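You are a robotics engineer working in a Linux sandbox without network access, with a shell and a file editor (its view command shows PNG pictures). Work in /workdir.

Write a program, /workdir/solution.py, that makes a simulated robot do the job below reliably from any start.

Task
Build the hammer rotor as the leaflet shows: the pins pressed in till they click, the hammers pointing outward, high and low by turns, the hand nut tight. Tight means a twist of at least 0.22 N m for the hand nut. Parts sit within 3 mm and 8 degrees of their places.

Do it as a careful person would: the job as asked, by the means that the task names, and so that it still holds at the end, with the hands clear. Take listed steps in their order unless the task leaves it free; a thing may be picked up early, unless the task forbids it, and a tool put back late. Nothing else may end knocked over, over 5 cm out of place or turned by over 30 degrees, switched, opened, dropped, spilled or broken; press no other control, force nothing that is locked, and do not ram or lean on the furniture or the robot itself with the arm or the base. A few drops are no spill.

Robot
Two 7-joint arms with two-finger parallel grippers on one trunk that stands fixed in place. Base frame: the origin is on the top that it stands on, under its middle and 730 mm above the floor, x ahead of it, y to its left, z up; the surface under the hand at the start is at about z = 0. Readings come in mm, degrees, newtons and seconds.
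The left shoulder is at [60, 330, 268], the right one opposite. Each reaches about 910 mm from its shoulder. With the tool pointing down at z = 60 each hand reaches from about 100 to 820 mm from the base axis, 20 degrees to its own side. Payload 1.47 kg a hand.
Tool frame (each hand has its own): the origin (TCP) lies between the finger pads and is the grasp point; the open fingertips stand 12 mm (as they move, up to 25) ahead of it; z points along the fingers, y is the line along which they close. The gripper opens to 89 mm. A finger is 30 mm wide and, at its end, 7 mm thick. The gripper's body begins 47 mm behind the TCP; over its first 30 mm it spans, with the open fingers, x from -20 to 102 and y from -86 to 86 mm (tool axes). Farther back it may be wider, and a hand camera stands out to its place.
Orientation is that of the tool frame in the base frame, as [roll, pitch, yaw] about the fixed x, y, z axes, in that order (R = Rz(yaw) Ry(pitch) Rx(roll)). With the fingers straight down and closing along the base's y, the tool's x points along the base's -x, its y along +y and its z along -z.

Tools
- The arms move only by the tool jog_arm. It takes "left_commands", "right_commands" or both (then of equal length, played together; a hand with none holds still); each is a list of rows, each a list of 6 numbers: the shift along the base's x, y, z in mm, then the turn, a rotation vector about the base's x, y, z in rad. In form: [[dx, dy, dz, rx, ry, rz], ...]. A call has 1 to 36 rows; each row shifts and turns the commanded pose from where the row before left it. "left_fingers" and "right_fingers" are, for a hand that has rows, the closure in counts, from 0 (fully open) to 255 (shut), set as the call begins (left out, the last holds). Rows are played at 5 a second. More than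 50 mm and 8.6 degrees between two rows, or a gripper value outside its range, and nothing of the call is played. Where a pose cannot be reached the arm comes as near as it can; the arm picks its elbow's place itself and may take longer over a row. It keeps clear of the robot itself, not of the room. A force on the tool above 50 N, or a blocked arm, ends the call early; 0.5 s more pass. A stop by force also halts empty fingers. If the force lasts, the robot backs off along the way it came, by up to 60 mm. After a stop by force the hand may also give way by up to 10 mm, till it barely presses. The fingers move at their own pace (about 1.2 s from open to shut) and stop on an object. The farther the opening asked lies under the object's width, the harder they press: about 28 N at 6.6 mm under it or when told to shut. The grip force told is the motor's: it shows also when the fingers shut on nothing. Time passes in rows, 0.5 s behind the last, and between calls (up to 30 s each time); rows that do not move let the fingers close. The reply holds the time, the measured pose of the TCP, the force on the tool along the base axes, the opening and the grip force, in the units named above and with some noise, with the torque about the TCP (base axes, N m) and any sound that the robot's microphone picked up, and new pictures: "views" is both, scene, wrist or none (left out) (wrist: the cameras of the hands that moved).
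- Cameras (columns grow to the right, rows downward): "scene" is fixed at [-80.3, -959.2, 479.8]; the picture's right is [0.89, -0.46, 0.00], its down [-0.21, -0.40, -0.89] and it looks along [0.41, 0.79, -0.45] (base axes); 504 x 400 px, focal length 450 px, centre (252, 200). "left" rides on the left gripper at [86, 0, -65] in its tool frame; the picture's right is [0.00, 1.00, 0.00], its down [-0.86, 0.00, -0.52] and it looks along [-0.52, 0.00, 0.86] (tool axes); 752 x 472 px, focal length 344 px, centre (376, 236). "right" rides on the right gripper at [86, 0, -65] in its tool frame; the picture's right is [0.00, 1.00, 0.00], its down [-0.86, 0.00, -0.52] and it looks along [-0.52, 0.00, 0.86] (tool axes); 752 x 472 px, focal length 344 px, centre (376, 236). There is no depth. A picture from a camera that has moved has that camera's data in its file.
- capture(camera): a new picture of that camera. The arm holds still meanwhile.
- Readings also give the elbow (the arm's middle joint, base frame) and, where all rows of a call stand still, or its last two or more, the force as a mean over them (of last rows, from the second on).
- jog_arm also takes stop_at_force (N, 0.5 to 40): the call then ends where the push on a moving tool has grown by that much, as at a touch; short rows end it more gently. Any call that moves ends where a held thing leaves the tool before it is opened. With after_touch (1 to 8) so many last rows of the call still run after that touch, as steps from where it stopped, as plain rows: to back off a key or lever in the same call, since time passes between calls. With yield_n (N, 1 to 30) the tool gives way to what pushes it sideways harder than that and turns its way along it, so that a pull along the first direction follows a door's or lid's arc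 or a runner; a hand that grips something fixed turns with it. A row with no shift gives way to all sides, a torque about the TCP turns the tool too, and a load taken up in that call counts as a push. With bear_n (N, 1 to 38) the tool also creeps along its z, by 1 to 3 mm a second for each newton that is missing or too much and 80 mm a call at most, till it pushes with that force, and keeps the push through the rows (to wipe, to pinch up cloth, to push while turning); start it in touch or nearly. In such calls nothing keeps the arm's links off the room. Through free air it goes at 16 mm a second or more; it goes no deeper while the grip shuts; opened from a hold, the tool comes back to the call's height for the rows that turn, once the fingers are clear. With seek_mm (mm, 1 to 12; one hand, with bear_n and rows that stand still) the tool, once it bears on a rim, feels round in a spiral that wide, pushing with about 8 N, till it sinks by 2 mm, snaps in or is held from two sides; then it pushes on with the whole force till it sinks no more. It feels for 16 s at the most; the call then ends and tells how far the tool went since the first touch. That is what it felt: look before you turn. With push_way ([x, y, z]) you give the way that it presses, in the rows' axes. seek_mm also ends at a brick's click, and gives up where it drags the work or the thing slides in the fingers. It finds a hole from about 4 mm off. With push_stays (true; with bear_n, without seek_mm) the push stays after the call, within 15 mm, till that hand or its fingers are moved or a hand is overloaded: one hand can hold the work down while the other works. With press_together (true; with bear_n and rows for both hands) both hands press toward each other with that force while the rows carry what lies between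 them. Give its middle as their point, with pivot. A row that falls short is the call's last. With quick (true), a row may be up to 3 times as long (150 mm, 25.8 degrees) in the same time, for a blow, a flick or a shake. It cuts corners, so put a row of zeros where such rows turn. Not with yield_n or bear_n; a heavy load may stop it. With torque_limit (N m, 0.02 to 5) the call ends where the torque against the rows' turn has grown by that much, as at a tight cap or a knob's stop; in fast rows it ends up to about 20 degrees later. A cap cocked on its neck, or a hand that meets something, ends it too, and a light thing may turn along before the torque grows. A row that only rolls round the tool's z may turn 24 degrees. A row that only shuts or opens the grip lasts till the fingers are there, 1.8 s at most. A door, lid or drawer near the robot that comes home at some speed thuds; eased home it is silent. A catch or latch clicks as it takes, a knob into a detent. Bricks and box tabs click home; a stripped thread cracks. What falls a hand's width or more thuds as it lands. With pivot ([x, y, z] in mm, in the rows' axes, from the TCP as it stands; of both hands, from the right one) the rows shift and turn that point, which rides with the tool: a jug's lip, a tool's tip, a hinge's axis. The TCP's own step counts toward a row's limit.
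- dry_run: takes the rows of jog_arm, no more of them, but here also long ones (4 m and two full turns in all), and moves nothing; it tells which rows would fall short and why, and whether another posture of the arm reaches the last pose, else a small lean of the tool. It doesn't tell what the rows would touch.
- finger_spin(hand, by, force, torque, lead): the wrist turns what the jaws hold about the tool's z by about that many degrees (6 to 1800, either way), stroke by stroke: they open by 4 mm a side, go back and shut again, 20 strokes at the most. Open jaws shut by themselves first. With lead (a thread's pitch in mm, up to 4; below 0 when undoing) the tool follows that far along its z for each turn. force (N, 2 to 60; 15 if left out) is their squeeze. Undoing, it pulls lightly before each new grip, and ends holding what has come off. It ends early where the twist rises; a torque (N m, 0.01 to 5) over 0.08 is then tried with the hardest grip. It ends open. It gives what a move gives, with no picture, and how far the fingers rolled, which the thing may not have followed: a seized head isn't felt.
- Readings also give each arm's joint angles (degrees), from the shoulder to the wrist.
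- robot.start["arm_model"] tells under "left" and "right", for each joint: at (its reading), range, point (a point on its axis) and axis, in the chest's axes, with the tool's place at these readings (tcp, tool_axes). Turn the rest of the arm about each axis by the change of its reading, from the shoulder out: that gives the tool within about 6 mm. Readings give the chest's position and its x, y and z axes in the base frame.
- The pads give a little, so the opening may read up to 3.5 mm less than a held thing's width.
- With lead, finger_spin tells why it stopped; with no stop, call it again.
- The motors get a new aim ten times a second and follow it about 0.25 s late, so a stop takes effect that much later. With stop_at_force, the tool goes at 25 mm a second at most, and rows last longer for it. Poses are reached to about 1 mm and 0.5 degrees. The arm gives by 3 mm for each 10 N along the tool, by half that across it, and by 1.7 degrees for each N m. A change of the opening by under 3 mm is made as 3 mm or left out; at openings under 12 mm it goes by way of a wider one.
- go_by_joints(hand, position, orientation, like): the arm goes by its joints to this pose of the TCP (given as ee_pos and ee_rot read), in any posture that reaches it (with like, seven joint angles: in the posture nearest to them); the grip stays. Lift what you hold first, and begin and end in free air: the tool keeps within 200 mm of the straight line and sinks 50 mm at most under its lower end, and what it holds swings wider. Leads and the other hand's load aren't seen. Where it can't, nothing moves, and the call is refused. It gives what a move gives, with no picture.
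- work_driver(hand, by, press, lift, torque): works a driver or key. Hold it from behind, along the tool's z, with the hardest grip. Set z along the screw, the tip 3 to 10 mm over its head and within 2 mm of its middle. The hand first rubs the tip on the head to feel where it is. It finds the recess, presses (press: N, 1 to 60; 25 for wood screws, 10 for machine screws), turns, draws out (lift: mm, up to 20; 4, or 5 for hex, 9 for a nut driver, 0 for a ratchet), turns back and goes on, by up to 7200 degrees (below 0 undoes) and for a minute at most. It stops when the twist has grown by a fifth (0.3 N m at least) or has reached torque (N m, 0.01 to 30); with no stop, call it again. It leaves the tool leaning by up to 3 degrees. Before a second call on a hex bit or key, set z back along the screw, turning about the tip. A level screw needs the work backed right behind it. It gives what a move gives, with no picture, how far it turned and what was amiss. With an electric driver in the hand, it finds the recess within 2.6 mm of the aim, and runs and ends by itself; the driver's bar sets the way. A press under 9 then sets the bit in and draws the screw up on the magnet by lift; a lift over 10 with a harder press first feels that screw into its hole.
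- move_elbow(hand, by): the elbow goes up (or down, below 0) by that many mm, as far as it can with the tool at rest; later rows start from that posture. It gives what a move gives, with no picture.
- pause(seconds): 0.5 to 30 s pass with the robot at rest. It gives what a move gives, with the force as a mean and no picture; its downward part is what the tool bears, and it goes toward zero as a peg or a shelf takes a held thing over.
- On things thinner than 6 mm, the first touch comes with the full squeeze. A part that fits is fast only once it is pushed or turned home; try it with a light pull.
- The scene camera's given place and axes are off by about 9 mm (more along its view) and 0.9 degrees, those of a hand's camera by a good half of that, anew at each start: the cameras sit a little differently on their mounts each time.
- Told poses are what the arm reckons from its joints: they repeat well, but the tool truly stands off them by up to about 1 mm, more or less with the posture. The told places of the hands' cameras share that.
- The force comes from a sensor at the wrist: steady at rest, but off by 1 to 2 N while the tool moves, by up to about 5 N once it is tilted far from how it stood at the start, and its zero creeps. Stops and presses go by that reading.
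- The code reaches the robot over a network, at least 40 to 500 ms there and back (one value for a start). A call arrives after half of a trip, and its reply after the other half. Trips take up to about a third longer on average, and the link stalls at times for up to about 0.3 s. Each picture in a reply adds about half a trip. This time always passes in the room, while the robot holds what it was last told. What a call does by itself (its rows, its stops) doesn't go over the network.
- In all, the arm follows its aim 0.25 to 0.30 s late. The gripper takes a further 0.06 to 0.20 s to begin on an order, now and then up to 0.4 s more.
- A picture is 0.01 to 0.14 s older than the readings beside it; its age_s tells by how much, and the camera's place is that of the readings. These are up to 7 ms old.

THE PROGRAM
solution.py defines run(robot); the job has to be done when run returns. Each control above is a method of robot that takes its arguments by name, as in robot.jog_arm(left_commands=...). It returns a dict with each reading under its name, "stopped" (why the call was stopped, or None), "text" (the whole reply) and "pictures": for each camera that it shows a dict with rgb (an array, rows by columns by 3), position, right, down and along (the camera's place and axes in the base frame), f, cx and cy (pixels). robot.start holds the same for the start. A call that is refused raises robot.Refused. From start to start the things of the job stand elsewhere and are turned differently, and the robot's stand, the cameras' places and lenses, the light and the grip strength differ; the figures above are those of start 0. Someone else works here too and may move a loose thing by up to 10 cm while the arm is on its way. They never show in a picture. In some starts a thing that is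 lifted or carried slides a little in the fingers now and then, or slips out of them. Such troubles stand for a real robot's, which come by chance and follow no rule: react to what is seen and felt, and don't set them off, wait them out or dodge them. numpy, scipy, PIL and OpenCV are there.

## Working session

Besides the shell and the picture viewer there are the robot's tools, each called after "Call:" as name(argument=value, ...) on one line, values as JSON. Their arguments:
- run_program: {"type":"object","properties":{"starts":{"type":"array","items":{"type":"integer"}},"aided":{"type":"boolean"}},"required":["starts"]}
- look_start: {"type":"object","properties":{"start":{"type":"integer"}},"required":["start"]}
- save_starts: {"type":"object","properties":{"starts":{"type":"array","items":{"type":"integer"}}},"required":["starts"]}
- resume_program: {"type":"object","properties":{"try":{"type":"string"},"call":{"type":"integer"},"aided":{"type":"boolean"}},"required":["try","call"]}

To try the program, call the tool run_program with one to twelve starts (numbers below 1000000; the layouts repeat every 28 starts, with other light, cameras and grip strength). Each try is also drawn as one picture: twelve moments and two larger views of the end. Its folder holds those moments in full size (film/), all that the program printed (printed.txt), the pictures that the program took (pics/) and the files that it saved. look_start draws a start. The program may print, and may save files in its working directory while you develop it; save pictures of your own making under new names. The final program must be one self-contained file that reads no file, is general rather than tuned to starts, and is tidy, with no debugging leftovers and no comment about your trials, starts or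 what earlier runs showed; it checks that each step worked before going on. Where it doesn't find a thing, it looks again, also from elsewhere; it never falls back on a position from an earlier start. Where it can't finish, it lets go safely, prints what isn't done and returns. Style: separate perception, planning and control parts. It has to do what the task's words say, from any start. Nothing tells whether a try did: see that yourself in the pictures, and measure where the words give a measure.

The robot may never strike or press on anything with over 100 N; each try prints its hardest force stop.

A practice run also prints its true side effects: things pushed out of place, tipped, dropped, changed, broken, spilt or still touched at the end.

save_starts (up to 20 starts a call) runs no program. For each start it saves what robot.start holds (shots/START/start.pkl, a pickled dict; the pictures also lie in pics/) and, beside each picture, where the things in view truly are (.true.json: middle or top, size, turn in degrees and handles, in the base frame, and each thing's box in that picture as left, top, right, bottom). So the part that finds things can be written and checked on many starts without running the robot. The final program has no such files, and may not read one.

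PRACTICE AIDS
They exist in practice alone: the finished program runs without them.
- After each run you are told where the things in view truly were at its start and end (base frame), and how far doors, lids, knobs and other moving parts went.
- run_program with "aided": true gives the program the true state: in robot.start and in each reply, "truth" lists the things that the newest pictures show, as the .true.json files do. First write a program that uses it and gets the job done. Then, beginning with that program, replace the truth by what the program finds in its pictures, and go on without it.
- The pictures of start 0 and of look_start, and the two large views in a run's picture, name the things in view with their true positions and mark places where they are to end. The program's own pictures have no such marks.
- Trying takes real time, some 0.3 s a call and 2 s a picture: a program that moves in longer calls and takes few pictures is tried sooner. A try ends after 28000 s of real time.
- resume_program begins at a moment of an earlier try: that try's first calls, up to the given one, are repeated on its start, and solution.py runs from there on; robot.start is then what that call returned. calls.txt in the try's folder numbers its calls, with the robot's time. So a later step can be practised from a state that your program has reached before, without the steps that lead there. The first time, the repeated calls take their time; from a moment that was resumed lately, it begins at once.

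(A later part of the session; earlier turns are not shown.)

```bash
cd /workdir && wc -l src/* && cat src/00_head.py src/10_geometry.py src/15_shapes.py
```

```text
   16 src/00_head.py
  294 src/10_geometry.py
   77 src/15_shapes.py
  248 src/20_perception.py
  313 src/25_find.py
  526 src/30_planning.py
  245 src/40_control.py
  348 src/50_job.py
 2067 total
"""Builds the hammer rotor of the leaflet with two arms.

Order of work: pins, lower spacers, hammers, upper spacers, disc, washer, hand nut.
The file has five parts: geometry, perception, planning, control and the job itself.
Lengths are in mm, forces in N and angles in degrees, rotation vectors in rad.
"""
import itertools
import math
from contextlib import suppress
from dataclasses import dataclass, field, replace
from functools import cache, cached_property

import cv2
import numpy as np
from scipy.spatial.transform import Rotation

# ======================================================================================
# Geometry: frames, solids and the shapes of the things
# ======================================================================================

UP = np.array([0.0, 0.0, 1.0])
FINGERS_DOWN = np.diag([-1.0, 1.0, -1.0])


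def turn(rotvec):
    """Rotation matrix of a rotation vector."""
    return cv2.Rodrigues(np.asarray(rotvec, float).reshape(3, 1))[0]


def rotvec_of(matrix):
    return Rotation.from_matrix(matrix).as_rotvec()


def about_x(angle):
    return turn([math.radians(angle), 0, 0])


def about_y(angle):
    return turn([0, math.radians(angle), 0])


def about_z(angle):
    return turn([0, 0, math.radians(angle)])


def length(vector):
    return float(np.linalg.norm(vector))


def unit(vector):
    return np.asarray(vector, float) / max(length(vector), 1e-12)


def heading(vector):
    return math.degrees(math.atan2(vector[1], vector[0]))


def level(angle):
    """Horizontal unit vector with that heading."""
    return np.array([math.cos(math.radians(angle)), math.sin(math.radians(angle)), 0.0])


def wrap(angle, period=360.0):
    return (angle + period / 2) % period - period / 2


def swing(a, b):
    """Rotation vector of the shortest turn from direction a to direction b."""
    axis = np.cross(a, b)
    return unit(axis) * math.atan2(length(axis), a @ b)


@dataclass(frozen=True, eq=False)
class Pose:
    p: np.ndarray
    R: np.ndarray

    def __matmul__(self, other):
        return Pose(self.p + self.R @ other.p, self.R @ other.R)

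    def inverse(self):
        return Pose(-self.R.T @ self.p, self.R.T)

    def out(self, points):
        """From this frame to its parent."""
        return np.asarray(points, float) @ self.R.T + self.p

    def into(self, points):
        """From the parent to this frame."""
        return (np.asarray(points, float) - self.p) @ self.R

    def shifted(self, shift):
        return Pose(self.p + shift, self.R)

    def raised(self, dz):
        return self.shifted(dz * UP)

    def at_height(self, z):
        return self.raised(z - self.p[2])

    def twisted(self, twist):
        """Shifted by twist[:3] and turned about its own origin by twist[3:]."""
        return Pose(self.p + twist[:3], turn(twist[3:]) @ self.R)

    @property
    def yaw(self):
        return heading(self.R[:, 0])

    @property
    def tilt(self):
        return math.degrees(math.acos(min(1.0, abs(self.R[2, 2]))))


def upright(x, y, z, yaw=0.0):
    return Pose(np.array([x, y, z], float), about_z(yaw))


def circle(radius, count):
    """Points of a level circle about the origin, with their outward normals and tangents."""
    angle = (np.arange(count) + 0.5) * 2 * np.pi / count
    normal = np.stack([np.cos(angle), np.sin(angle), np.zeros(count)], 1)
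    return radius * normal, normal, np.cross(UP, normal)


def slab_span(start, step, low, high):
    """Range of t in which start + t * step lies between low and high."""
    step = np.where(np.abs(step) < 1e-9, 1e-9, step)
    a, b = (low - start) / step, (high - start) / step
    return np.minimum(a, b), np.maximum(a, b)


class Cylinder:
    """Solid cylinder along z; rims tells whether its lower and upper rim show (None: no edge shows)."""

    def __init__(self, radius, z0, z1, x=0.0, y=0.0, rims=(True, True)):
        self.radius, self.z0, self.z1, self.rims = radius, z0, z1, rims
        self.foot = np.array([x, y, 0.0])
        self.rim = circle(radius, int(12 + 1.6 * radius))
        self.heights = np.linspace(z0, z1, int((z1 - z0) / 2.5) + 2)[1:-1, None] * UP

    def widened(self, margin):
        return Cylinder(self.radius + margin, self.z0, self.z1, *self.foot[:2])

    def edges(self, eye):
        """Yields (points, tangents) of the edges that face the eye."""
        if self.rims is None:
            return
        points, normal, tangent = self.rim
        offset = eye - self.foot
        facing = normal @ offset > self.radius
        for shown, z, cap in zip(self.rims, (self.z0, self.z1), (eye[2] < self.z0, eye[2] > self.z1)):
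            if shown:
                keep = facing | cap
                yield points[keep] + self.foot + z * UP, tangent[keep]
        distance = math.hypot(offset[0], offset[1])
        if distance > 1.5 * self.radius:
            spread = math.degrees(math.acos(self.radius / distance))
            for side in (-spread, spread):
                line = self.foot + self.radius * level(heading(offset) + side) + self.heights
                yield line, np.broadcast_to(UP, line.shape)

    def hides(self, points, eye, slack=0.5):
        start, step = points - self.foot, eye - points
        a = step[:, 0] ** 2 + step[:, 1] ** 2 + 1e-9
        b = start[:, 0] * step[:, 0] + start[:, 1] * step[:, 1]
        c = start[:, 0] ** 2 + start[:, 1] ** 2 - (self.radius - slack) ** 2
        root = np.sqrt(np.maximum(b * b - a * c, 0))
        enter, leave = slab_span(start[:, 2], step[:, 2], self.z0 + slack, self.z1 - slack)
        return np.maximum(np.maximum(enter, (-b - root) / a), 0) < np.minimum(np.minimum(leave, (root - b) / a), 1)

    def distance(self, points):
        radial = np.hypot(points[..., 0] - self.foot[0], points[..., 1] - self.foot[1]) - self.radius
        axial = np.maximum(self.z0 - points[..., 2], points[..., 2] - self.z1)
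        return np.hypot(np.maximum(radial, 0), np.maximum(axial, 0)) + np.minimum(np.maximum(radial, axial), 0)

    def surface(self):
        heights = np.linspace(self.z0, self.z1, int((self.z1 - self.z0) / 12) + 2)
        return np.vstack([self.rim[0][::3] + self.foot + z * UP for z in heights])


class Block:
    """Solid box between two corners."""

    def __init__(self, low, high):
        self.low, self.high = np.array(low, float), np.array(high, float)
        self.lines = []
        for along in range(3):
            across = [k for k in range(3) if k != along]
            count = min(int((self.high[along] - self.low[along]) / 2.5), 60)
            for sides in itertools.product((0, 1), repeat=2):
                line = np.zeros((count + 2, 3))
                line[:, along] = np.linspace(self.low[along], self.high[along], count + 2)
                for k, side in zip(across, sides):
                    line[:, k] = self.high[k] if side else self.low[k]
                self.lines.append((along, across, sides, line))

    def widened(self, margin):
        return Block(self.low - [margin, margin, 0], self.high + [margin, margin, 0])

    def edges(self, eye):
        """Yields the level edges that face the eye; upright ones are short and rounded."""
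        seen = (eye < self.low, eye > self.high)
        for along, across, sides, line in self.lines:
            if along != 2 and any(seen[side][k] for k, side in zip(across, sides)):
                yield line[1:-1], np.broadcast_to(np.eye(3)[along], line[1:-1].shape)

    def hides(self, points, eye, slack=0.5):
        enter, leave = slab_span(points, eye - points, self.low + slack, self.high - slack)
        return np.maximum(enter.max(1), 0) < np.minimum(leave.min(1), 1)

    def distance(self, points):
        beyond = np.maximum(self.low - points, points - self.high)
        return np.linalg.norm(np.maximum(beyond, 0), axis=-1) + np.minimum(beyond.max(-1), 0)

    def surface(self):
        return np.vstack([np.vstack([line[::3], line[-1:]]) for *_, line in self.lines])


class Ring:
    """Circular edge in a face that looks up (facing 1) or down (-1), such as the mouth of a bore."""

    def __init__(self, radius, z, facing=1, x=0.0, y=0.0):
        self.radius, self.facing = radius, facing
        self.centre = np.array([x, y, z], float)
        points, _, self.tangent = circle(radius, int(12 + 1.6 * radius))
        self.points = points + self.centre

    def edges(self, eye):
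        if unit(eye - self.centre)[2] * self.facing > 0.2:
            yield self.points, self.tangent


class Shape:
    """Solids and rings of one kind of thing, in its own frame."""

    def __init__(self, name, solids, rings=()):
        self.name, self.solids, self.rings = name, list(solids), list(rings)
        self.surface = np.vstack([solid.surface() for solid in self.solids])
        self.bottom, self.top = self.surface[:, 2].min(), self.surface[:, 2].max()
        self.extent = np.linalg.norm(self.surface, axis=1).max()

    def hides(self, points, eye):
        return np.any([solid.hides(points, eye) for solid in self.solids], axis=0)

    def edges(self, eye):
        pieces = [piece for item in self.solids + self.rings for piece in item.edges(eye)]
        if not pieces:
            return np.zeros((0, 3)), np.zeros((0, 3))
        points, tangents = (np.vstack(column) for column in zip(*pieces))
        keep = ~self.hides(points, eye) if len(self.solids) > 1 else slice(None)
        return points[keep], tangents[keep]

    def distance(self, points):
        return np.min([solid.distance(points) for solid in self.solids], axis=0)


@dataclass(eq=False)
class Thing:
    shape: Shape
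    pose: Pose

    def distance(self, points):
        return self.shape.distance(self.pose.into(points))

    def surface(self):
        return self.pose.out(self.shape.surface)

    def hides(self, points, eye):
        return self.shape.hides(self.pose.into(points), self.pose.into(eye))


class Group:
    """Things that keep their places to each other; serves as one shape."""

    def __init__(self, name, members):
        self.name, self.members = name, list(members)
        self.surface = np.vstack([member.surface() for member in self.members])
        self.extent = np.linalg.norm(self.surface, axis=1).max()

    def hides(self, points, eye):
        return np.any([member.hides(points, eye) for member in self.members], axis=0)

    def edges(self, eye):
        points, tangents = [], []
        for member in self.members:
            local, tangent = member.shape.edges(member.pose.into(eye))
            points.append(member.pose.out(local))
            tangents.append(tangent @ member.pose.R.T)
        points, tangents = np.vstack(points), np.vstack(tangents)
        keep = ~self.hides(points, eye)
        return points[keep], tangents[keep]

    def distance(self, points):
        return np.min([member.distance(points) for member in self.members], axis=0)


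def gap(thing, others, far=20.0):
    """Least distance between a thing and the others, up to far."""
    points, least = thing.surface(), far
    middle = (points.min(0) + points.max(0)) / 2
    radius = np.linalg.norm(points - middle, axis=1).max()
    for other in others:
        reach = other.shape.extent + far
        if length(other.pose.p - middle) > reach + radius or thing.distance(other.pose.p) > reach:
            continue
        near = points[np.linalg.norm(points - other.pose.p, axis=1) < reach]
        least = min(least, thing.distance(other.surface()).min(), other.distance(near).min(initial=far))
    return least


def mouths(radius, half_height, x=0.0):
    return [Ring(radius, side * half_height, side, x) for side in (1, -1)]


PIN_CIRCLE = 42.0
FLANGE_TOP = 18.0
BOSS_TOP = 67.0
SHAFT_TOP = 106.6
BOARD_TOP = 8.0
RAIL_TOP = 15.0
HAMMER_HOLE = 18.0
HOLES = [PIN_CIRCLE * level(90 * k) for k in range(4)]
SOCKET_PLACES = [(84.0, y) for y in (-84.0, -28.0, 28.0, 84.0)]

# The hub and the boards have their origin on the table, the loose parts in their middle.
HUB = Shape("rotor hub",
            [Cylinder(55, 0, FLANGE_TOP, rims=(False, True)), Cylinder(15, FLANGE_TOP, BOSS_TOP),
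             Cylinder(5, BOSS_TOP, SHAFT_TOP, rims=(False, False))],
            [Ring(6.0, FLANGE_TOP, 1, x, y) for x, y, _ in HOLES] + [Ring(3.8, SHAFT_TOP)])
FLANGE = Shape("flange", HUB.solids[:1])
SPINDLE = Shape("spindle", HUB.solids[1:])
PIN = Shape("pin", [Cylinder(4.9, -32.8, 32.8), Cylinder(3.3, -35, 35, rims=None)], mouths(3.3, 35))
LONG = Shape("long spacer", [Cylinder(9.75, -14.6, 14.6), Cylinder(9, -15, 15, rims=None)], mouths(5.4, 14.6))
SHORT = Shape("short spacer", [Cylinder(9.75, -4.6, 4.6), Cylinder(9, -5, 5, rims=None)], mouths(5.4, 4.6))
HAMMER = Shape("hammer", [Block((-29, -11, -4), (29, 11, 4))],
               mouths(5.8, 4, HAMMER_HOLE) + mouths(5.8, 4, -HAMMER_HOLE))
DISC = Shape("rotor disc", [Cylinder(17.7, -2, 12), Cylinder(55, -12, -2)],
             [Ring(5.5, 12)] + [Ring(6.7, -2, 1, x, y) for x, y, _ in HOLES])
WASHER = Shape("washer", [Cylinder(16.8, -2, 2)], mouths(5.6, 2))
NUT = Shape("hand nut", [Cylinder(19.9, -3, 8), Cylinder(13, -8, -3, rims=None)], [Ring(5.1, 8)])
PART_COUNTS = {DISC: 1, HAMMER: 4, WASHER: 1, NUT: 1, PIN: 4, SHORT: 4, LONG: 4}

BOARD = Shape("board", [Block((-149.6, -119.5, 0), (149.6, 119.5, BOARD_TOP))])
SOCKETS = Shape("sockets", [Cylinder(10.5, BOARD_TOP, 23.8, x, y) for x, y in SOCKET_PLACES],
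                [Ring(6.1, 23.8, 1, x, y) for x, y in SOCKET_PLACES])
RAILS = Shape("rails", [Block((x - 3, -108, BOARD_TOP), (x + 3, 108, RAIL_TOP)) for x in (-107.5, -72.5)])
PEDESTAL = Shape("pedestal", [Cylinder(12, BOARD_TOP, RAIL_TOP, 20, -70)])

# The leaflet's x runs up its face from the middle of its foot; the stand lies behind that face.
LEAFLET_WIDTH, LEAFLET_SLOPE = 414.0, 61.0
SHEET = Shape("sheet", [Block((0, -LEAFLET_WIDTH / 2, -1), (308, LEAFLET_WIDTH / 2, 0))])
LEAFLET = Shape("leaflet", [Block((0, -LEAFLET_WIDTH / 2, -180), (310, LEAFLET_WIDTH / 2, 0))])

ARM_FOOT = Shape("arm foot", [Cylinder(65, 0, 16), Cylinder(50, 16, 170), Cylinder(72, 170, 330)])
TRUNK = Shape("trunk", [Cylinder(58, 0, 130), Cylinder(35, 130, 600, x=-20)])
HAND_CAMERA = np.array([86.0, 0.0, -65.0])
PAD_HALF_WIDTH = 15.5
WIDEST = 89.0


def fingertip(opening):
    """How far the fingertips stand ahead of the TCP at that opening."""
    return float(np.interp(opening, [0, 8, 19, 33, 47, 68, 89], [24.6, 25.0, 25.2, 24.7, 23.3, 19.4, 12.6]))


def finger_shape(opening, margin=0.0):
    tip, inner = fingertip(opening), opening / 2
    solids = []
    for side in (1, -1):
        for half_width, thickness, back, front in ((PAD_HALF_WIDTH, 7, tip - 60, tip), (11, 15, tip - 75, tip - 8)):
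            y0, y1 = sorted((side * inner, side * (inner + thickness)))
            solids.append(Block(np.array([-half_width, y0, back]) - margin, np.array([half_width, y1, front]) + margin))
    return Shape("fingers", solids)


@cache
def gripper_shape(opening):
    """Fingers, knuckles, body, camera and its bracket, in the tool frame."""
    knuckle, root, inner = 54 + 0.4 * opening, fingertip(opening) - 40, opening / 2
    links = [Block((-16, min(side * near, side * far), back), (16, max(side * near, side * far), front))
             for near, far, back, front in ((inner, inner + 22, root - 14, root), (min(inner, 10), knuckle, -90, root - 14))
             for side in (1, -1)]
    return Shape("gripper", finger_shape(opening).solids + links + [
        Block((-29, -56, -80), (29, 56, -47)), Block((-39, -56, -200), (39, 56, -80)),
        Block((68, -17, -95), (110, 17, -52)), Block((29, -7, -130), (85, 7, -80))])
```

```bash
cd /workdir && cat src/20_perception.py
```

```text
# ======================================================================================
# Perception: cameras, fitting shapes to the edges in pictures, finding things
# ======================================================================================

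def edge_directions(image, grain=None):
    """Doubled-angle gradient directions, near 1 long on edges and near 0 on grain; and that grain."""
    gx = cv2.Sobel(image, cv2.CV_32F, 1, 0, scale=1 / 8)
    gy = cv2.Sobel(image, cv2.CV_32F, 0, 1, scale=1 / 8)
    xx, yy, xy = (cv2.transform(product, np.ones((1, 3))) for product in (gx * gx, gy * gy, gx * gy))
    grain = grain or max(math.sqrt(np.percentile((xx + yy)[::3, ::3], 35)), 0.004)
    norm = xx + yy + (2.5 * grain) ** 2
    return cv2.merge([(xx - yy) / norm, 2 * xy / norm]), grain


class Mount:
    """How a hand camera truly differs from its told place: a shift and a turn in its own axes."""

    def __init__(self):
        self.error = upright(0, 0, 0)
        self.known = False


class View:
    """One picture of a hand camera, with the pose and the opening of that hand."""

    def __init__(self, picture, mount, tool, opening):
        self.told = Pose(np.array(picture["position"], float), Rotation.from_matrix(
            np.column_stack([picture["right"], picture["down"], picture["along"]])).as_matrix())
        self.focal, self.centre = picture["f"], np.array([picture["cx"], picture["cy"]]) - 0.5
        self.mount, self.tool, self.opening = mount, tool, opening
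        self.fingers = Thing(finger_shape(opening), tool)
        self.rgb = np.asarray(picture["rgb"])[..., :3]
        self.size = np.array(self.rgb.shape[1::-1])
        logs = np.log(cv2.GaussianBlur(self.rgb.astype(np.float32), (0, 0), 0.8) + 25)
        red, green, blue = cv2.split(logs)
        self.tones = cv2.merge([(red + green + blue) / 3, (red - blue) * 0.7, (green - (red + blue) / 2) * 0.7])
        self.direction, self.grain = edge_directions(self.tones)

    @property
    def camera(self):
        return self.told @ self.mount.error

    def project(self, points):
        local = self.camera.into(points)
        return self.centre + self.focal * local[..., :2] / np.maximum(local[..., 2:], 1.0)

    def ray(self, pixels):
        """Directions in the base frame in which those pixels look."""
        plane = (np.asarray(pixels, float) - self.centre) / self.focal
        return np.concatenate([plane, np.ones_like(plane[..., :1])], -1) @ self.camera.R.T

    def on_level(self, pixels, z):
        """Points at height z that those pixels show."""
        ray, eye = self.ray(pixels), self.camera.p
        return eye + ray * ((z - eye[2]) / np.minimum(ray[..., 2:], -1e-3))

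    def inside(self, pixels, border=3):
        return np.all((pixels >= border) & (pixels < self.size - 1 - border), axis=-1)

    def silhouette(self, thing):
        """Mask of the pixels that the thing covers."""
        mask = np.zeros(self.rgb.shape[:2], np.uint8)
        for solid in thing.shape.solids:
            points = thing.pose.out(solid.surface())
            points = points[self.camera.into(points)[:, 2] > 10]
            if len(points) > 2:
                cv2.fillConvexPoly(mask, cv2.convexHull(self.project(points).round().astype(np.int32)), 1)
        return mask > 0

    def free_of_fingers(self):
        return ~self.silhouette(Thing(finger_shape(self.opening, 2.5 if self.mount.known else 9), self.tool))

    @cached_property
    def colours(self):
        """Lightness, warmth and greenness as logarithms, with the table top at zero."""
        red, green, blue = cv2.split(np.log(cv2.GaussianBlur(self.rgb.astype(np.float32), (0, 0), 1.0) + 4))
        colours = cv2.merge([(red + green + blue) / 3, red - blue, green - (red + blue) / 2])
        seen = colours[::3, ::3][self.free_of_fingers()[::3, ::3]]
        seen = seen[seen[:, 0] > np.median(seen[:, 0]) - 0.6]
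        low, high = np.percentile(seen[:, 1], [72, 92])
        return colours - np.median(seen[(seen[:, 1] >= low) & (seen[:, 1] <= high)], 0)

    def outline(self, shape, pose, blockers=()):
        """Visible edge points of a shape: in its own frame, as pixels, and their normals in the picture."""
        eye = self.camera.p
        local, tangent = shape.edges(pose.into(eye))
        points = pose.out(local)
        pixels, ahead = self.project(np.stack([points, pose.out(local + 0.5 * tangent)]))
        keep = self.inside(pixels)
        sight = pose.p - eye
        for other in (self.fingers, *blockers):
            along = np.clip((other.pose.p - eye) @ sight / (sight @ sight), 0, 1)
            if keep.any() and length(eye + along * sight - other.pose.p) < other.shape.extent + shape.extent:
                keep &= ~other.hides(points, eye)
        step = (ahead - pixels)[keep]
        normals = step[:, ::-1] * [1, -1] / np.maximum(np.linalg.norm(step, axis=1, keepdims=True), 1e-9)
        return local[keep], pixels[keep], normals


def sample(image, pixels):
    """Bilinear samples of an image at a two-dimensional array of pixels."""
    return cv2.remap(image, pixels.astype(np.float32), None, cv2.INTER_LINEAR, borderMode=cv2.BORDER_REPLICATE)


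def agreement(view, pixels, normals):
    """From -1 to 1: how well the picture's edges at those pixels run across those normals."""
    double = np.stack([normals[:, 0] ** 2 - normals[:, 1] ** 2, 2 * normals[:, 0] * normals[:, 1]], 1)
    return (sample(view.direction, pixels) * double).sum(-1)


@dataclass
class Matches:
    """Edge points of a shape and where one view shows them."""
    view: View
    local: np.ndarray
    normals: np.ndarray
    found: np.ndarray
    weights: np.ndarray

    def misses(self, pose):
        return ((self.view.project(pose.out(self.local)) - self.found) * self.normals).sum(1)


def match(view, shape, pose, reach, blockers=()):
    """Looks for an edge within reach pixels of each visible edge point of the shape."""
    local, pixels, normals = view.outline(shape, pose, blockers)
    if len(local) < 6:
        return None
    offsets = np.arange(-reach - 1, reach + 1.01, 0.5)
    profile = sample(view.tones, pixels[:, None] + offsets[:, None] * normals[:, None])
    slope = np.linalg.norm(profile[:, 2:] - profile[:, :-2], axis=2)
    left, middle, right, offsets = slope[:, :-2], slope[:, 1:-1], slope[:, 2:], offsets[2:-2]
    aligned = np.maximum(agreement(view, pixels + offsets[:, None, None] * normals, normals).T, 0)
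    merit = ((middle >= left) & (middle > right)) * np.sqrt(middle) * aligned * np.exp(-(offsets / reach) ** 2)
    best = (np.arange(len(local)), merit.argmax(1))
    bend = np.minimum(left[best] - 2 * middle[best] + right[best], -1e-9)
    offset = offsets[best[1]] + np.clip(0.25 * (left[best] - right[best]) / bend, -0.3, 0.3)
    return Matches(view, local, normals, pixels + offset[:, None] * normals, aligned[best] * (merit[best] > 0))


def solve(misses, weights, start, scale, rounds=3):
    """Robust Gauss-Newton fit; the unknowns are scaled to a prior of mean 0 and spread 1."""
    x = np.array(start, float)
    for _ in range(rounds):
        miss = misses(x)
        slopes = np.stack([(misses(x + step) - miss) / 1e-3 for step in 1e-3 * np.eye(len(x))], 1)
        trust = weights / (1 + (miss / scale) ** 2) ** 2
        x -= np.linalg.solve(slopes.T @ (slopes * trust[:, None]) + np.eye(len(x)), slopes.T @ (trust * miss) + x)
    return x


def freedom(shift=(0, 0, 0), tilt=(0, 0, 0), axes=np.eye(3)):
    """The ways in which a fit may move a shape: the spreads along and about the given axes."""
    basis = np.kron(np.eye(2), axes) * np.concatenate([shift, np.radians(tilt)])
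    return basis[:, np.any(basis != 0, axis=0)]


@dataclass
class Fit:
    pose: Pose
    quality: float = 0.0
    points: int = 0


def judge(views, shape, pose, blockers=()):
    """Quality, from 0 to 1, with which the views show the shape at that pose."""
    matches = [m for view in views if (m := match(view, shape, pose, 2.0, blockers))]
    if not matches:
        return Fit(pose)
    hits = np.concatenate([m.weights * np.exp(-0.5 * (m.misses(pose) / 0.9) ** 2) for m in matches])
    return Fit(pose, float(hits.mean()), len(hits))


def refine(views, shape, start, basis, blockers=(), reaches=(4, 2.5, 1.5)):
    """Moves the shape, as far as the basis allows, until its edges lie on those in the views."""
    x = np.zeros(basis.shape[1])
    for reach in reaches:
        matches = [m for view in views if (m := match(view, shape, start.twisted(basis @ x), reach, blockers))]
        if not matches:
            return Fit(start)

        def misses(x, matches=matches):
            pose = start.twisted(basis @ x)
            return np.concatenate([m.misses(pose) for m in matches])

        x = solve(misses, np.concatenate([m.weights for m in matches]), x, 0.8 * reach)
    return judge(views, shape, start.twisted(basis @ x), blockers)


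def grid(radius, step, first=(1, 0, 0), second=(0, 1, 0)):
    """Shifts that fill a disc in the plane of two directions."""
    ticks = step * np.arange(-int(radius / step), int(radius / step) + 1)
    a, b = (part.ravel() for part in np.meshgrid(ticks, ticks))
    keep = np.hypot(a, b) <= radius
    return np.outer(a[keep], first) + np.outer(b[keep], second)


def slide(views, shape, pose, shifts, blockers=()):
    """Tries the shape at each of the shifts; returns the best score and its pose."""
    total, count = np.zeros(len(shifts)), 0
    for view in views:
        local, _, normals = view.outline(shape, pose, blockers)
        thin = len(local) // 120 + 1
        if len(local) >= 6:
            pixels = view.project(pose.out(local[::thin]) + shifts[:, None])
            total += (agreement(view, pixels, normals[::thin]) * view.inside(pixels)).sum(1)
            count += pixels.shape[1]
    best = total.argmax()
    return total[best] / (count + 10), pose.shifted(shifts[best])


def best_slide(views, shape, poses, shifts, blockers=()):
    """The one of the poses, with the one of the shifts, at which the views show the shape best."""
    return max((slide(views, shape, pose, shifts, blockers) for pose in poses), key=lambda tried: tried[0])[1]


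def hub_in_view(view, guess, radius=24):
    """The hub as one view shows it, left free to make up for the errors of that camera's mount."""
    pose = best_slide([view], HUB, [guess.raised(dz) for dz in (-10, -5, 0, 5, 10)], grid(radius, 1.2))
    return refine([view], HUB, pose, freedom((10, 10, 10), (2, 2, 5)), reaches=(6, 4, 2.5, 1.5))


def calibrate(views, guess):
    """Sets the mount of one camera from its views of the bare hub; returns the hub's pose or None."""
    mount = views[0].mount
    fits = [hub_in_view(view, guess) for view in views]
    if min(fit.quality for fit in fits) < 0.45:
        return None
    matches = [match(view, HUB, fit.pose, 1.5) for view, fit in zip(views, fits)]
    weights = np.concatenate([m.weights for m in matches])
    before, mount_basis, hub_basis = mount.error, freedom((8, 8, 8), (1, 1, 1)), freedom((20, 20, 0), (0, 0, 10))

    def misses(x):
        mount.error, hub = before.twisted(mount_basis @ x[:6]), guess.twisted(hub_basis @ x[6:9])
        return np.concatenate([m.misses(hub.shifted(0.05 * play)) for m, play in zip(matches, x[9:].reshape(-1, 3))])

    x = np.zeros(9 + 3 * len(views))
    for scale in (40, 4, 1.2):
        x = solve(misses, weights, x, scale)
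    misses(x)
    hub = guess.twisted(hub_basis @ x[6:9])
    if max(np.median(np.abs(m.misses(hub))) for m in matches) > 1.2:
        mount.error = before
        return None
    mount.known = True
    return hub
```

```bash
cd /workdir && cat src/25_find.py
```

```text
FLAT = freedom((4, 4, 0), (0, 0, 5))
FREE = freedom((4, 4, 4), (15, 15, 15))
SEEN = 0.35


def correlate(image, kernel):
    return cv2.filter2D(image.astype(np.float32), -1, kernel.astype(np.float32), borderType=cv2.BORDER_CONSTANT)


class Survey:
    """Several views, laid over each other on a rectangle of the table."""

    def __init__(self, views, low, high):
        self.views, self.low, self.high = views, np.array(low, float), np.array(high, float)
        self.free = [view.free_of_fingers().astype(np.float32) for view in views]
        self.edge_maps = {}

    def cells(self, step, z):
        x, y = np.meshgrid(*(np.arange(a, b, step) for a, b in zip(self.low, self.high)), indexing="ij")
        return np.stack([x, y, np.full_like(x, z)], -1)

    def layers(self, step, z, image_of):
        """Yields each view with its image as seen from above at height z, and where that is valid."""
        rows, columns = self.cells(step, z).shape[:2]
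        for view, free in zip(self.views, self.free):
            camera = view.camera
            lens = np.array([[view.focal, 0, view.centre[0]], [0, view.focal, view.centre[1]], [0, 0, 1]])
            warp = lens @ camera.R.T @ np.column_stack([(0, step, 0), (step, 0, 0), (*self.low, z) - camera.p])
            image, valid = (cv2.warpPerspective(source, warp, (columns, rows), flags=cv2.INTER_LINEAR | cv2.WARP_INVERSE_MAP)
                            for source in (image_of(view), free))
            ahead = np.add.outer(warp[2, 1] * np.arange(rows), warp[2, 0] * np.arange(columns)) + warp[2, 2] > 0
            yield view, image, cv2.erode(((valid > 0.99) & ahead).astype(np.uint8), np.ones((3, 3))) > 0

    @cached_property
    def colour_layers(self):
        return np.stack([np.where(valid[..., None], image, np.nan)
                         for _, image, valid in self.layers(2, BOARD_TOP, lambda view: view.colours)])

    @cached_property
    def colours(self):
        """The median colour of each 2 mm cell; NaN where no view shows it."""
        count = np.isfinite(self.colour_layers).sum(0, keepdims=True)
        ranked = np.sort(self.colour_layers, 0)
        return sum(np.take_along_axis(ranked, np.maximum(rank, 0), 0)[0] for rank in ((count - 1) // 2, count // 2)) / 2

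    @staticmethod
    def is_table(colours):
        return (np.abs(colours[..., 1]) < 0.09) & (np.abs(colours[..., 2]) < 0.06) & (colours[..., 0] > -0.9)

    def is_bare(self, point, radius):
        """Whether nothing but table top shows round that point."""
        near = np.linalg.norm(self.cells(2, 0)[..., :2] - point[:2], axis=-1) < radius
        return self.is_table(self.colours)[near].sum() > 0.97 * math.pi * radius ** 2 / 4

    @cached_property
    def table_outline(self):
        table = cv2.morphologyEx(self.is_table(self.colours).astype(np.uint8), cv2.MORPH_OPEN, np.ones((9, 9)))
        return cv2.convexHull((self.low + 2 * np.argwhere(table | (not table.any()))).astype(np.float32))

    def is_on_table(self, point):
        return cv2.pointPolygonTest(self.table_outline, (float(point[0]), float(point[1])), True) > -60

    def edge_map(self, z):
        """Mean edge direction of the views at height z, in 1.25 mm cells."""
        if z not in self.edge_maps:
            total = count = 0
            for view, image, valid in self.layers(1.25, z, lambda view: view.tones):
                total = total + edge_directions(image, view.grain)[0] * valid[..., None]
                count = count + valid
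            self.edge_maps[z] = total / (count + 0.5)[..., None]
        return self.edge_maps[z]

    def peaks(self, scores, step, count, apart):
        """Yields (score, layer, position) of the highest peaks in a stack of score maps."""
        best, layer = scores.max(0), scores.argmax(0)
        for _ in range(count):
            cell = np.unravel_index(best.argmax(), best.shape)
            yield best[cell], layer[cell], self.low + step * np.array(cell)
            cv2.circle(best, (int(cell[1]), int(cell[0])), int(apart / step), -1.0, -1)

    def outline_peaks(self, shape, rest, yaws, count):
        """Poses at which the edges that the shape shows from above are found best."""
        local, tangents = shape.edges(rest.into(rest.p + 1e5 * UP))
        heights = rest.out(local)[:, 2]
        z = round(float(np.sort(heights)[len(heights) // 2]))
        keep, half = np.abs(heights - z) < 2, int(shape.extent / 1.25) + 2
        scores = []
        for yaw in yaws:
            R = about_z(yaw) @ rest.R
            cells = tuple(((local[keep] @ R.T)[:, :2] / 1.25 + half).round().astype(int).T)
            tx, ty, _ = (tangents[keep] @ R.T).T
            kernels = np.zeros((2, 2 * half + 1, 2 * half + 1))
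            np.add.at(kernels[0], cells, (tx * tx - ty * ty) / len(tx))
            np.add.at(kernels[1], cells, -2 * tx * ty / len(tx))
            scores.append(sum(correlate(self.edge_map(z)[..., k], kernels[k]) for k in (0, 1)))
        return [Pose(np.array([*place, rest.p[2]]), about_z(yaws[layer]) @ rest.R)
                for score, layer, place in self.peaks(np.stack(scores), 1.25, count, 20) if score > 0.2]

    def colour_spots(self, shape):
        """Middles of the patches that have the colour of a brass or black spacer or of the red nut."""
        light, warm, green = cv2.split(np.nan_to_num(self.colours))
        if shape is LONG:
            around = cv2.medianBlur(np.clip(160 + 50 * light, 0, 255).astype(np.uint8), 31) / 50 - 3.2
            likeness = np.clip((around - light - 0.25) / 0.9, 0, 1) * (warm < 0.08)
        else:
            likeness = np.clip((warm - 0.1) / 0.3, 0, 1) * ((green < -0.2) if shape is NUT else (green > -0.15))
        likeness = cv2.GaussianBlur(likeness.astype(np.float32), (0, 0), shape.solids[0].radius / 3)
        likeness *= likeness >= cv2.dilate(likeness, np.ones((5, 5)))
        return [place for score, _, place in self.peaks(likeness[None], 2, 60, 14) if score > 0.15]

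    def best_rectangle(self, regions, yaws, count, apart):
        """Poses at which each (mask, x0, x1, y0, y1) of the regions is filled best by its mask."""
        half = int(max(math.hypot(max(map(abs, r[1:3])), max(map(abs, r[3:]))) for r in regions) / 4) + 1
        ticks = 4.0 * np.arange(-half, half + 1)
        cells = np.stack([*np.meshgrid(ticks, ticks, indexing="ij"), np.zeros((len(ticks),) * 2)], -1)
        scores = []
        for yaw in yaws:
            x, y, _ = np.moveaxis(cells @ about_z(yaw), -1, 0)
            score = 1
            for mask, x0, x1, y0, y1 in regions:
                kernel = (x >= x0) & (x <= x1) & (y >= y0) & (y <= y1)
                score = score * correlate(mask[::2, ::2], kernel / kernel.sum())
            scores.append(score)
        return [(score, upright(*place, 0, yaws[layer]))
                for score, layer, place in self.peaks(np.stack(scores), 4, count, apart)]

    def views_of(self, point, blockers=(), most=5):
        """The nearest views in which the point is in plain sight."""
        seeing = []
        for view, free in zip(self.views, self.free):
            pixel, eye = view.project(point), view.camera.p
            if (view.inside(pixel, 12) and free[int(pixel[1]), int(pixel[0])]
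                    and not any(thing.hides([point], eye)[0] for thing in blockers if thing.shape is LEAFLET)):
                seeing.append(view)
        return sorted(seeing, key=lambda view: length(view.camera.p - point))[:most]


def find_hub(views):
    """Rough pose of the bare hub from single views, so that the cameras need not be calibrated; or None."""
    sightings = []
    for view in views:
        middle = view.on_level(view.centre, 0)[:2]
        for spot in Survey([view], middle - 400, middle + 400).outline_peaks(FLANGE, upright(0, 0, 0), [0], 2):
            pose = best_slide([view], HUB, [spot @ upright(0, 0, 0, yaw) for yaw in range(0, 90, 3)], grid(3, 1))
            hub = hub_in_view(view, pose, 10)
            spindle = judge([view], SPINDLE, hub.pose)
            if hub.points > 200 and hub.quality > 0.45 and spindle.points > 50 and spindle.quality > 0.3:
                sightings.append((hub.quality * spindle.quality, hub.pose))
    if not sightings:
        return None
    _, best = max(sightings, key=lambda sighting: sighting[0])
    return upright(*best.p[:2], 0, best.yaw)


def find_boards(survey):
    """The two grey boards with their sockets, rails and pedestal."""
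    unseen = 0.4 * np.isnan(survey.colours[..., 0])
    grey, table = (survey.colours[..., 1] < -0.18) + unseen, survey.is_table(survey.colours) + unseen
    x, y = BOARD.solids[0].high[:2]
    regions = [(grey, -x, x, -y, y)] * 2 + [(table, x, x + 16, -y, y), (table, -x - 16, -x, -y, y),
                                            (table, -x, x, y, y + 16), (table, -x, x, -y - 16, -y)]
    things = []
    for score, pose in survey.best_rectangle(regions, range(0, 180, 3), 2, 200):
        if score < 0.08:
            continue
        views = survey.views_of(pose.p, most=6)
        pose = refine(views, BOARD, pose, FLAT, reaches=(7, 4, 2.5, 1.5)).pose
        shape, pose = max(itertools.product((SOCKETS, RAILS), (pose, pose @ upright(0, 0, 0, 180))),
                          key=lambda choice: judge(views, *choice).quality)
        things += [Thing(BOARD, pose), Thing(shape, pose)] + [Thing(PEDESTAL, pose)] * (shape is RAILS)
    return things


def find_leaflet(survey):
    """The leaflet's stand: a straight foot with table before it and at both its ends."""
    shows_table = survey.is_table(survey.colour_layers)
    table = shows_table.any(0)
    paper = (survey.colours[..., 1] < -0.08) & ~table
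    w = LEAFLET_WIDTH / 2
    regions = [(paper, 4, 40, -w, -w / 3), (paper, 4, 40, -w / 3, w / 3), (paper, 4, 40, w / 3, w),
               (table, -20, 4, -w, w), (table, 4, 40, w, w + 28), (table, 4, 40, -w - 28, -w)]
    (score, foot), = survey.best_rectangle(regions, range(0, 360, 3), 1, 1)
    if score < 0.15:
        return []
    face = Pose(foot.p, foot.R @ about_y(-LEAFLET_SLOPE))
    return [Thing(LEAFLET, refine(survey.views, SHEET, face, FLAT, reaches=(8, 4, 2)).pose)]


def support_height(point, fixtures):
    """Height of the table or board under a point."""
    on_board = any(thing.distance(np.array([point[0], point[1], 4.0])) < 0 for thing in fixtures if thing.shape is BOARD)
    return BOARD_TOP * on_board


def resting_poses(shape, place, fixtures):
    """The ways in which a round part may rest about there: on end, on its side, leaning on a board's edge."""
    ring = np.array([*place, 0]) + 20 * circle(1, 24)[0]
    heights = np.array([support_height(point, fixtures) for point in ring])
    for z in set(heights):
        yield upright(*place, z - shape.bottom)
        for yaw in range(0, 360 if shape is NUT else 180, 15):
            yield Pose(np.array([*place, z + shape.solids[0].radius]), about_z(yaw) @ about_y(90))
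    if len(set(heights)) > 1:
        downhill = heading((heights.mean() - heights) @ ring)
        for tilt, z in {SHORT: ((26, 9.3), (38, 10)), LONG: ((-72, 15),), NUT: ((18, 13),)}[shape]:
            yield Pose(np.array([*place, z]), about_z(downhill) @ about_y(tilt))


def lowest(shape, pose):
    return pose.out(shape.surface)[:, 2].min()


def settle(views, shape, pose, blockers):
    """Fits a part freely, then sets it on the level that bears it; squarely, unless something props it up."""
    pose = refine(views, shape, pose, FREE, blockers, (3, 2, 1.5)).pose
    axis = pose.R[:, 2]
    square = np.sign(axis[2]) * UP if pose.tilt < 45 else unit(axis * [1, 1, 0])
    props = [thing for thing in blockers if thing.surface()[:, 2].max() > lowest(shape, pose) + 4.5]
    fits = []
    for R, bonus in [(turn(swing(axis, square)) @ pose.R, 0.05)] + [(pose.R, 0.0)] * bool(gap(Thing(shape, pose), props) < 4):
        foot = lowest(shape, Pose(pose.p, R))
        rise = min((z - foot for z in (0.0, BOARD_TOP, RAIL_TOP)), key=abs)
        fit = refine(views, shape, Pose(pose.p + rise * (abs(rise) < 4) * UP, R), FLAT, blockers, (2, 1.5))
        fits.append((fit.quality + bonus, fit))
    return max(fits, key=lambda rated: rated[0])[1]


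def first_guesses(survey, shape, fixtures, thorough):
    """Yields groups of poses; each group holds the ways in which one part may lie at one place."""
    if shape in (SHORT, LONG, NUT):
        for place in survey.colour_spots(shape):
            yield list(resting_poses(shape, place, fixtures))
        return
    if shape is PIN:
        for rack in (thing for thing in fixtures if thing.shape is SOCKETS):
            yield from ([rack.pose @ upright(x, y, BOARD_TOP - PIN.bottom)] for x, y in SOCKET_PLACES)
    usual = {DISC: [BOARD_TOP], HAMMER: [RAIL_TOP], WASHER: [RAIL_TOP], PIN: []}[shape]
    yaws = {DISC: range(0, 90, 5), HAMMER: range(0, 180, 5), WASHER: [0], PIN: range(0, 180, 4)}[shape]
    for z in {0.0, BOARD_TOP, *usual} if thorough else usual:
        rest = Pose((z + 5) * UP, about_y(90)) if shape is PIN else upright(0, 0, z - shape.bottom)
        yield from ([pose] for pose in survey.outline_peaks(shape, rest, yaws, PART_COUNTS[shape] + 3))


def overlaps(thing, others):
    """Whether the thing would stick deep in one of the others."""
    points = np.vstack([thing.surface(), thing.pose.p])
    return any(other.distance(points).min() < -3.0 or thing.distance(other.pose.p) < 1.0
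               for other in others if not (thing.shape is PIN and other.shape is SOCKETS))


def find_parts(survey, shape, fixtures, others, wanted, thorough=False):
    """Up to so many parts of one shape that the survey shows, apart from the things already known."""
    blockers, fits = fixtures + others, []
    for poses in first_guesses(survey, shape, fixtures, thorough):
        views = survey.views_of(poses[0].p, fixtures)
        if len(views) < 2 or not survey.is_on_table(poses[0].p) or any(
                other.distance(poses[0].p + 5 * UP) < 0 for other in blockers if other.shape is not SOCKETS):
            continue
        shifts = grid(10 if len(poses) > 1 else 3, 1.25)
        tried = sorted((slide(views, shape, pose, shifts) for pose in poses), key=lambda result: -result[0])
        fits += [settle(views, shape, pose, blockers) for score, pose in tried[:3] if score > 0.2]
    found = []
    for fit in sorted(fits, key=lambda fit: -fit.quality * fit.points / (fit.points + 20)):
        part = Thing(shape, fit.pose)
        if len(found) < wanted and fit.quality > SEEN and fit.points > 50 and not overlaps(part, blockers + found):
            found.append(part)
    return found



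def track(views, thing, blockers=(), radius=12):
    """Fit of a thing that is looked for on its support, within radius of where it was."""
    shifted = best_slide(views, thing.shape, [thing.pose], grid(radius, 1), blockers)
    stayed, moved = (refine(views, thing.shape, pose, FLAT, blockers, (5, 3, 1.5)) for pose in (thing.pose, shifted))
    return moved if moved.quality > stayed.quality + 0.06 else stayed


def find_rotor(survey, rotor):
    """Fit of the partly built rotor, wherever the survey shows it."""
    plate = next((member for member in rotor.shape.members if member.shape is DISC), Thing(FLANGE, upright(0, 0, 0)))
    fits = [track(survey.views_of(rotor.pose.p + 40 * UP, most=3), rotor)]
    for spot in survey.outline_peaks(plate.shape, plate.pose, [0], 3):
        views = survey.views_of(spot.p, most=3)
        pose = best_slide(views, rotor.shape, [upright(*spot.p[:2], 0, yaw) for yaw in range(0, 180, 3)], grid(3, 1))
        fits += [refine(views, rotor.shape, pose @ upright(0, 0, 0, quarter), FLAT) for quarter in (0, 90, 180, 270)]
    return max(fits, key=lambda fit: fit.quality * (fit.points > 200) - abs(wrap(fit.pose.yaw - rotor.pose.yaw)) / 9000)


def find_load(view, load, blockers):
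    """Fit, in the tool frame, of the held part; its pose stays as it was unless it is seen to have slid."""
    start, (x, y, z) = view.tool @ load.pose, view.tool.R.T
    tipped = [Pose(start.p, turn(math.radians(angle) * y) @ start.R) for angle in range(-36, 37, 6)]
    shifted = best_slide([view], load.shape, tipped, grid(14, 0.7, x, z), blockers)
    basis = freedom((2, 0.5, 2), (1, 5, 1), view.tool.R)
    stayed, moved = (refine([view], load.shape, pose, basis, blockers) for pose in (start, shifted))
    fit = moved if moved.quality > stayed.quality + 0.08 else stayed
    across = (fit.pose.p - start.p) @ np.cross(y, unit(start.p - view.camera.p))
    slid = abs(across) > 1.3 or length(swing(fit.pose.R[:, 2], start.R[:, 2])) > math.radians(3.5)
    return replace(fit, pose=view.tool.inverse() @ fit.pose if slid else load.pose)


def find_seated(views, world, seat):
    """Fit, in the hub's frame, of the part on a seat; a hammer may have swung and sagged on its pin."""
    hub, others = world.rotor.pose, [Thing(world.rotor_shape(but=seat), world.rotor.pose)]
    pose = hub @ seat.pose
    if seat.shape is HAMMER:
        poses = [hub @ swung(seat, angle, sag) for angle in range(-90, 91, 2) for sag in (0, 4, 8)]
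        pose = best_slide(views, HAMMER, poses, grid(1, 1), others)
    elif seat.shape is NUT:
        pose = best_slide(views, NUT, [pose.raised(dz) for dz in np.arange(0, 12, 0.5)], grid(1, 1), others)
    fit = refine(views, seat.shape, pose, freedom((1, 1, 2), (3, 3, 4), pose.R), others, (5, 3, 1.5))
    return replace(fit, pose=hub.inverse() @ fit.pose)
```

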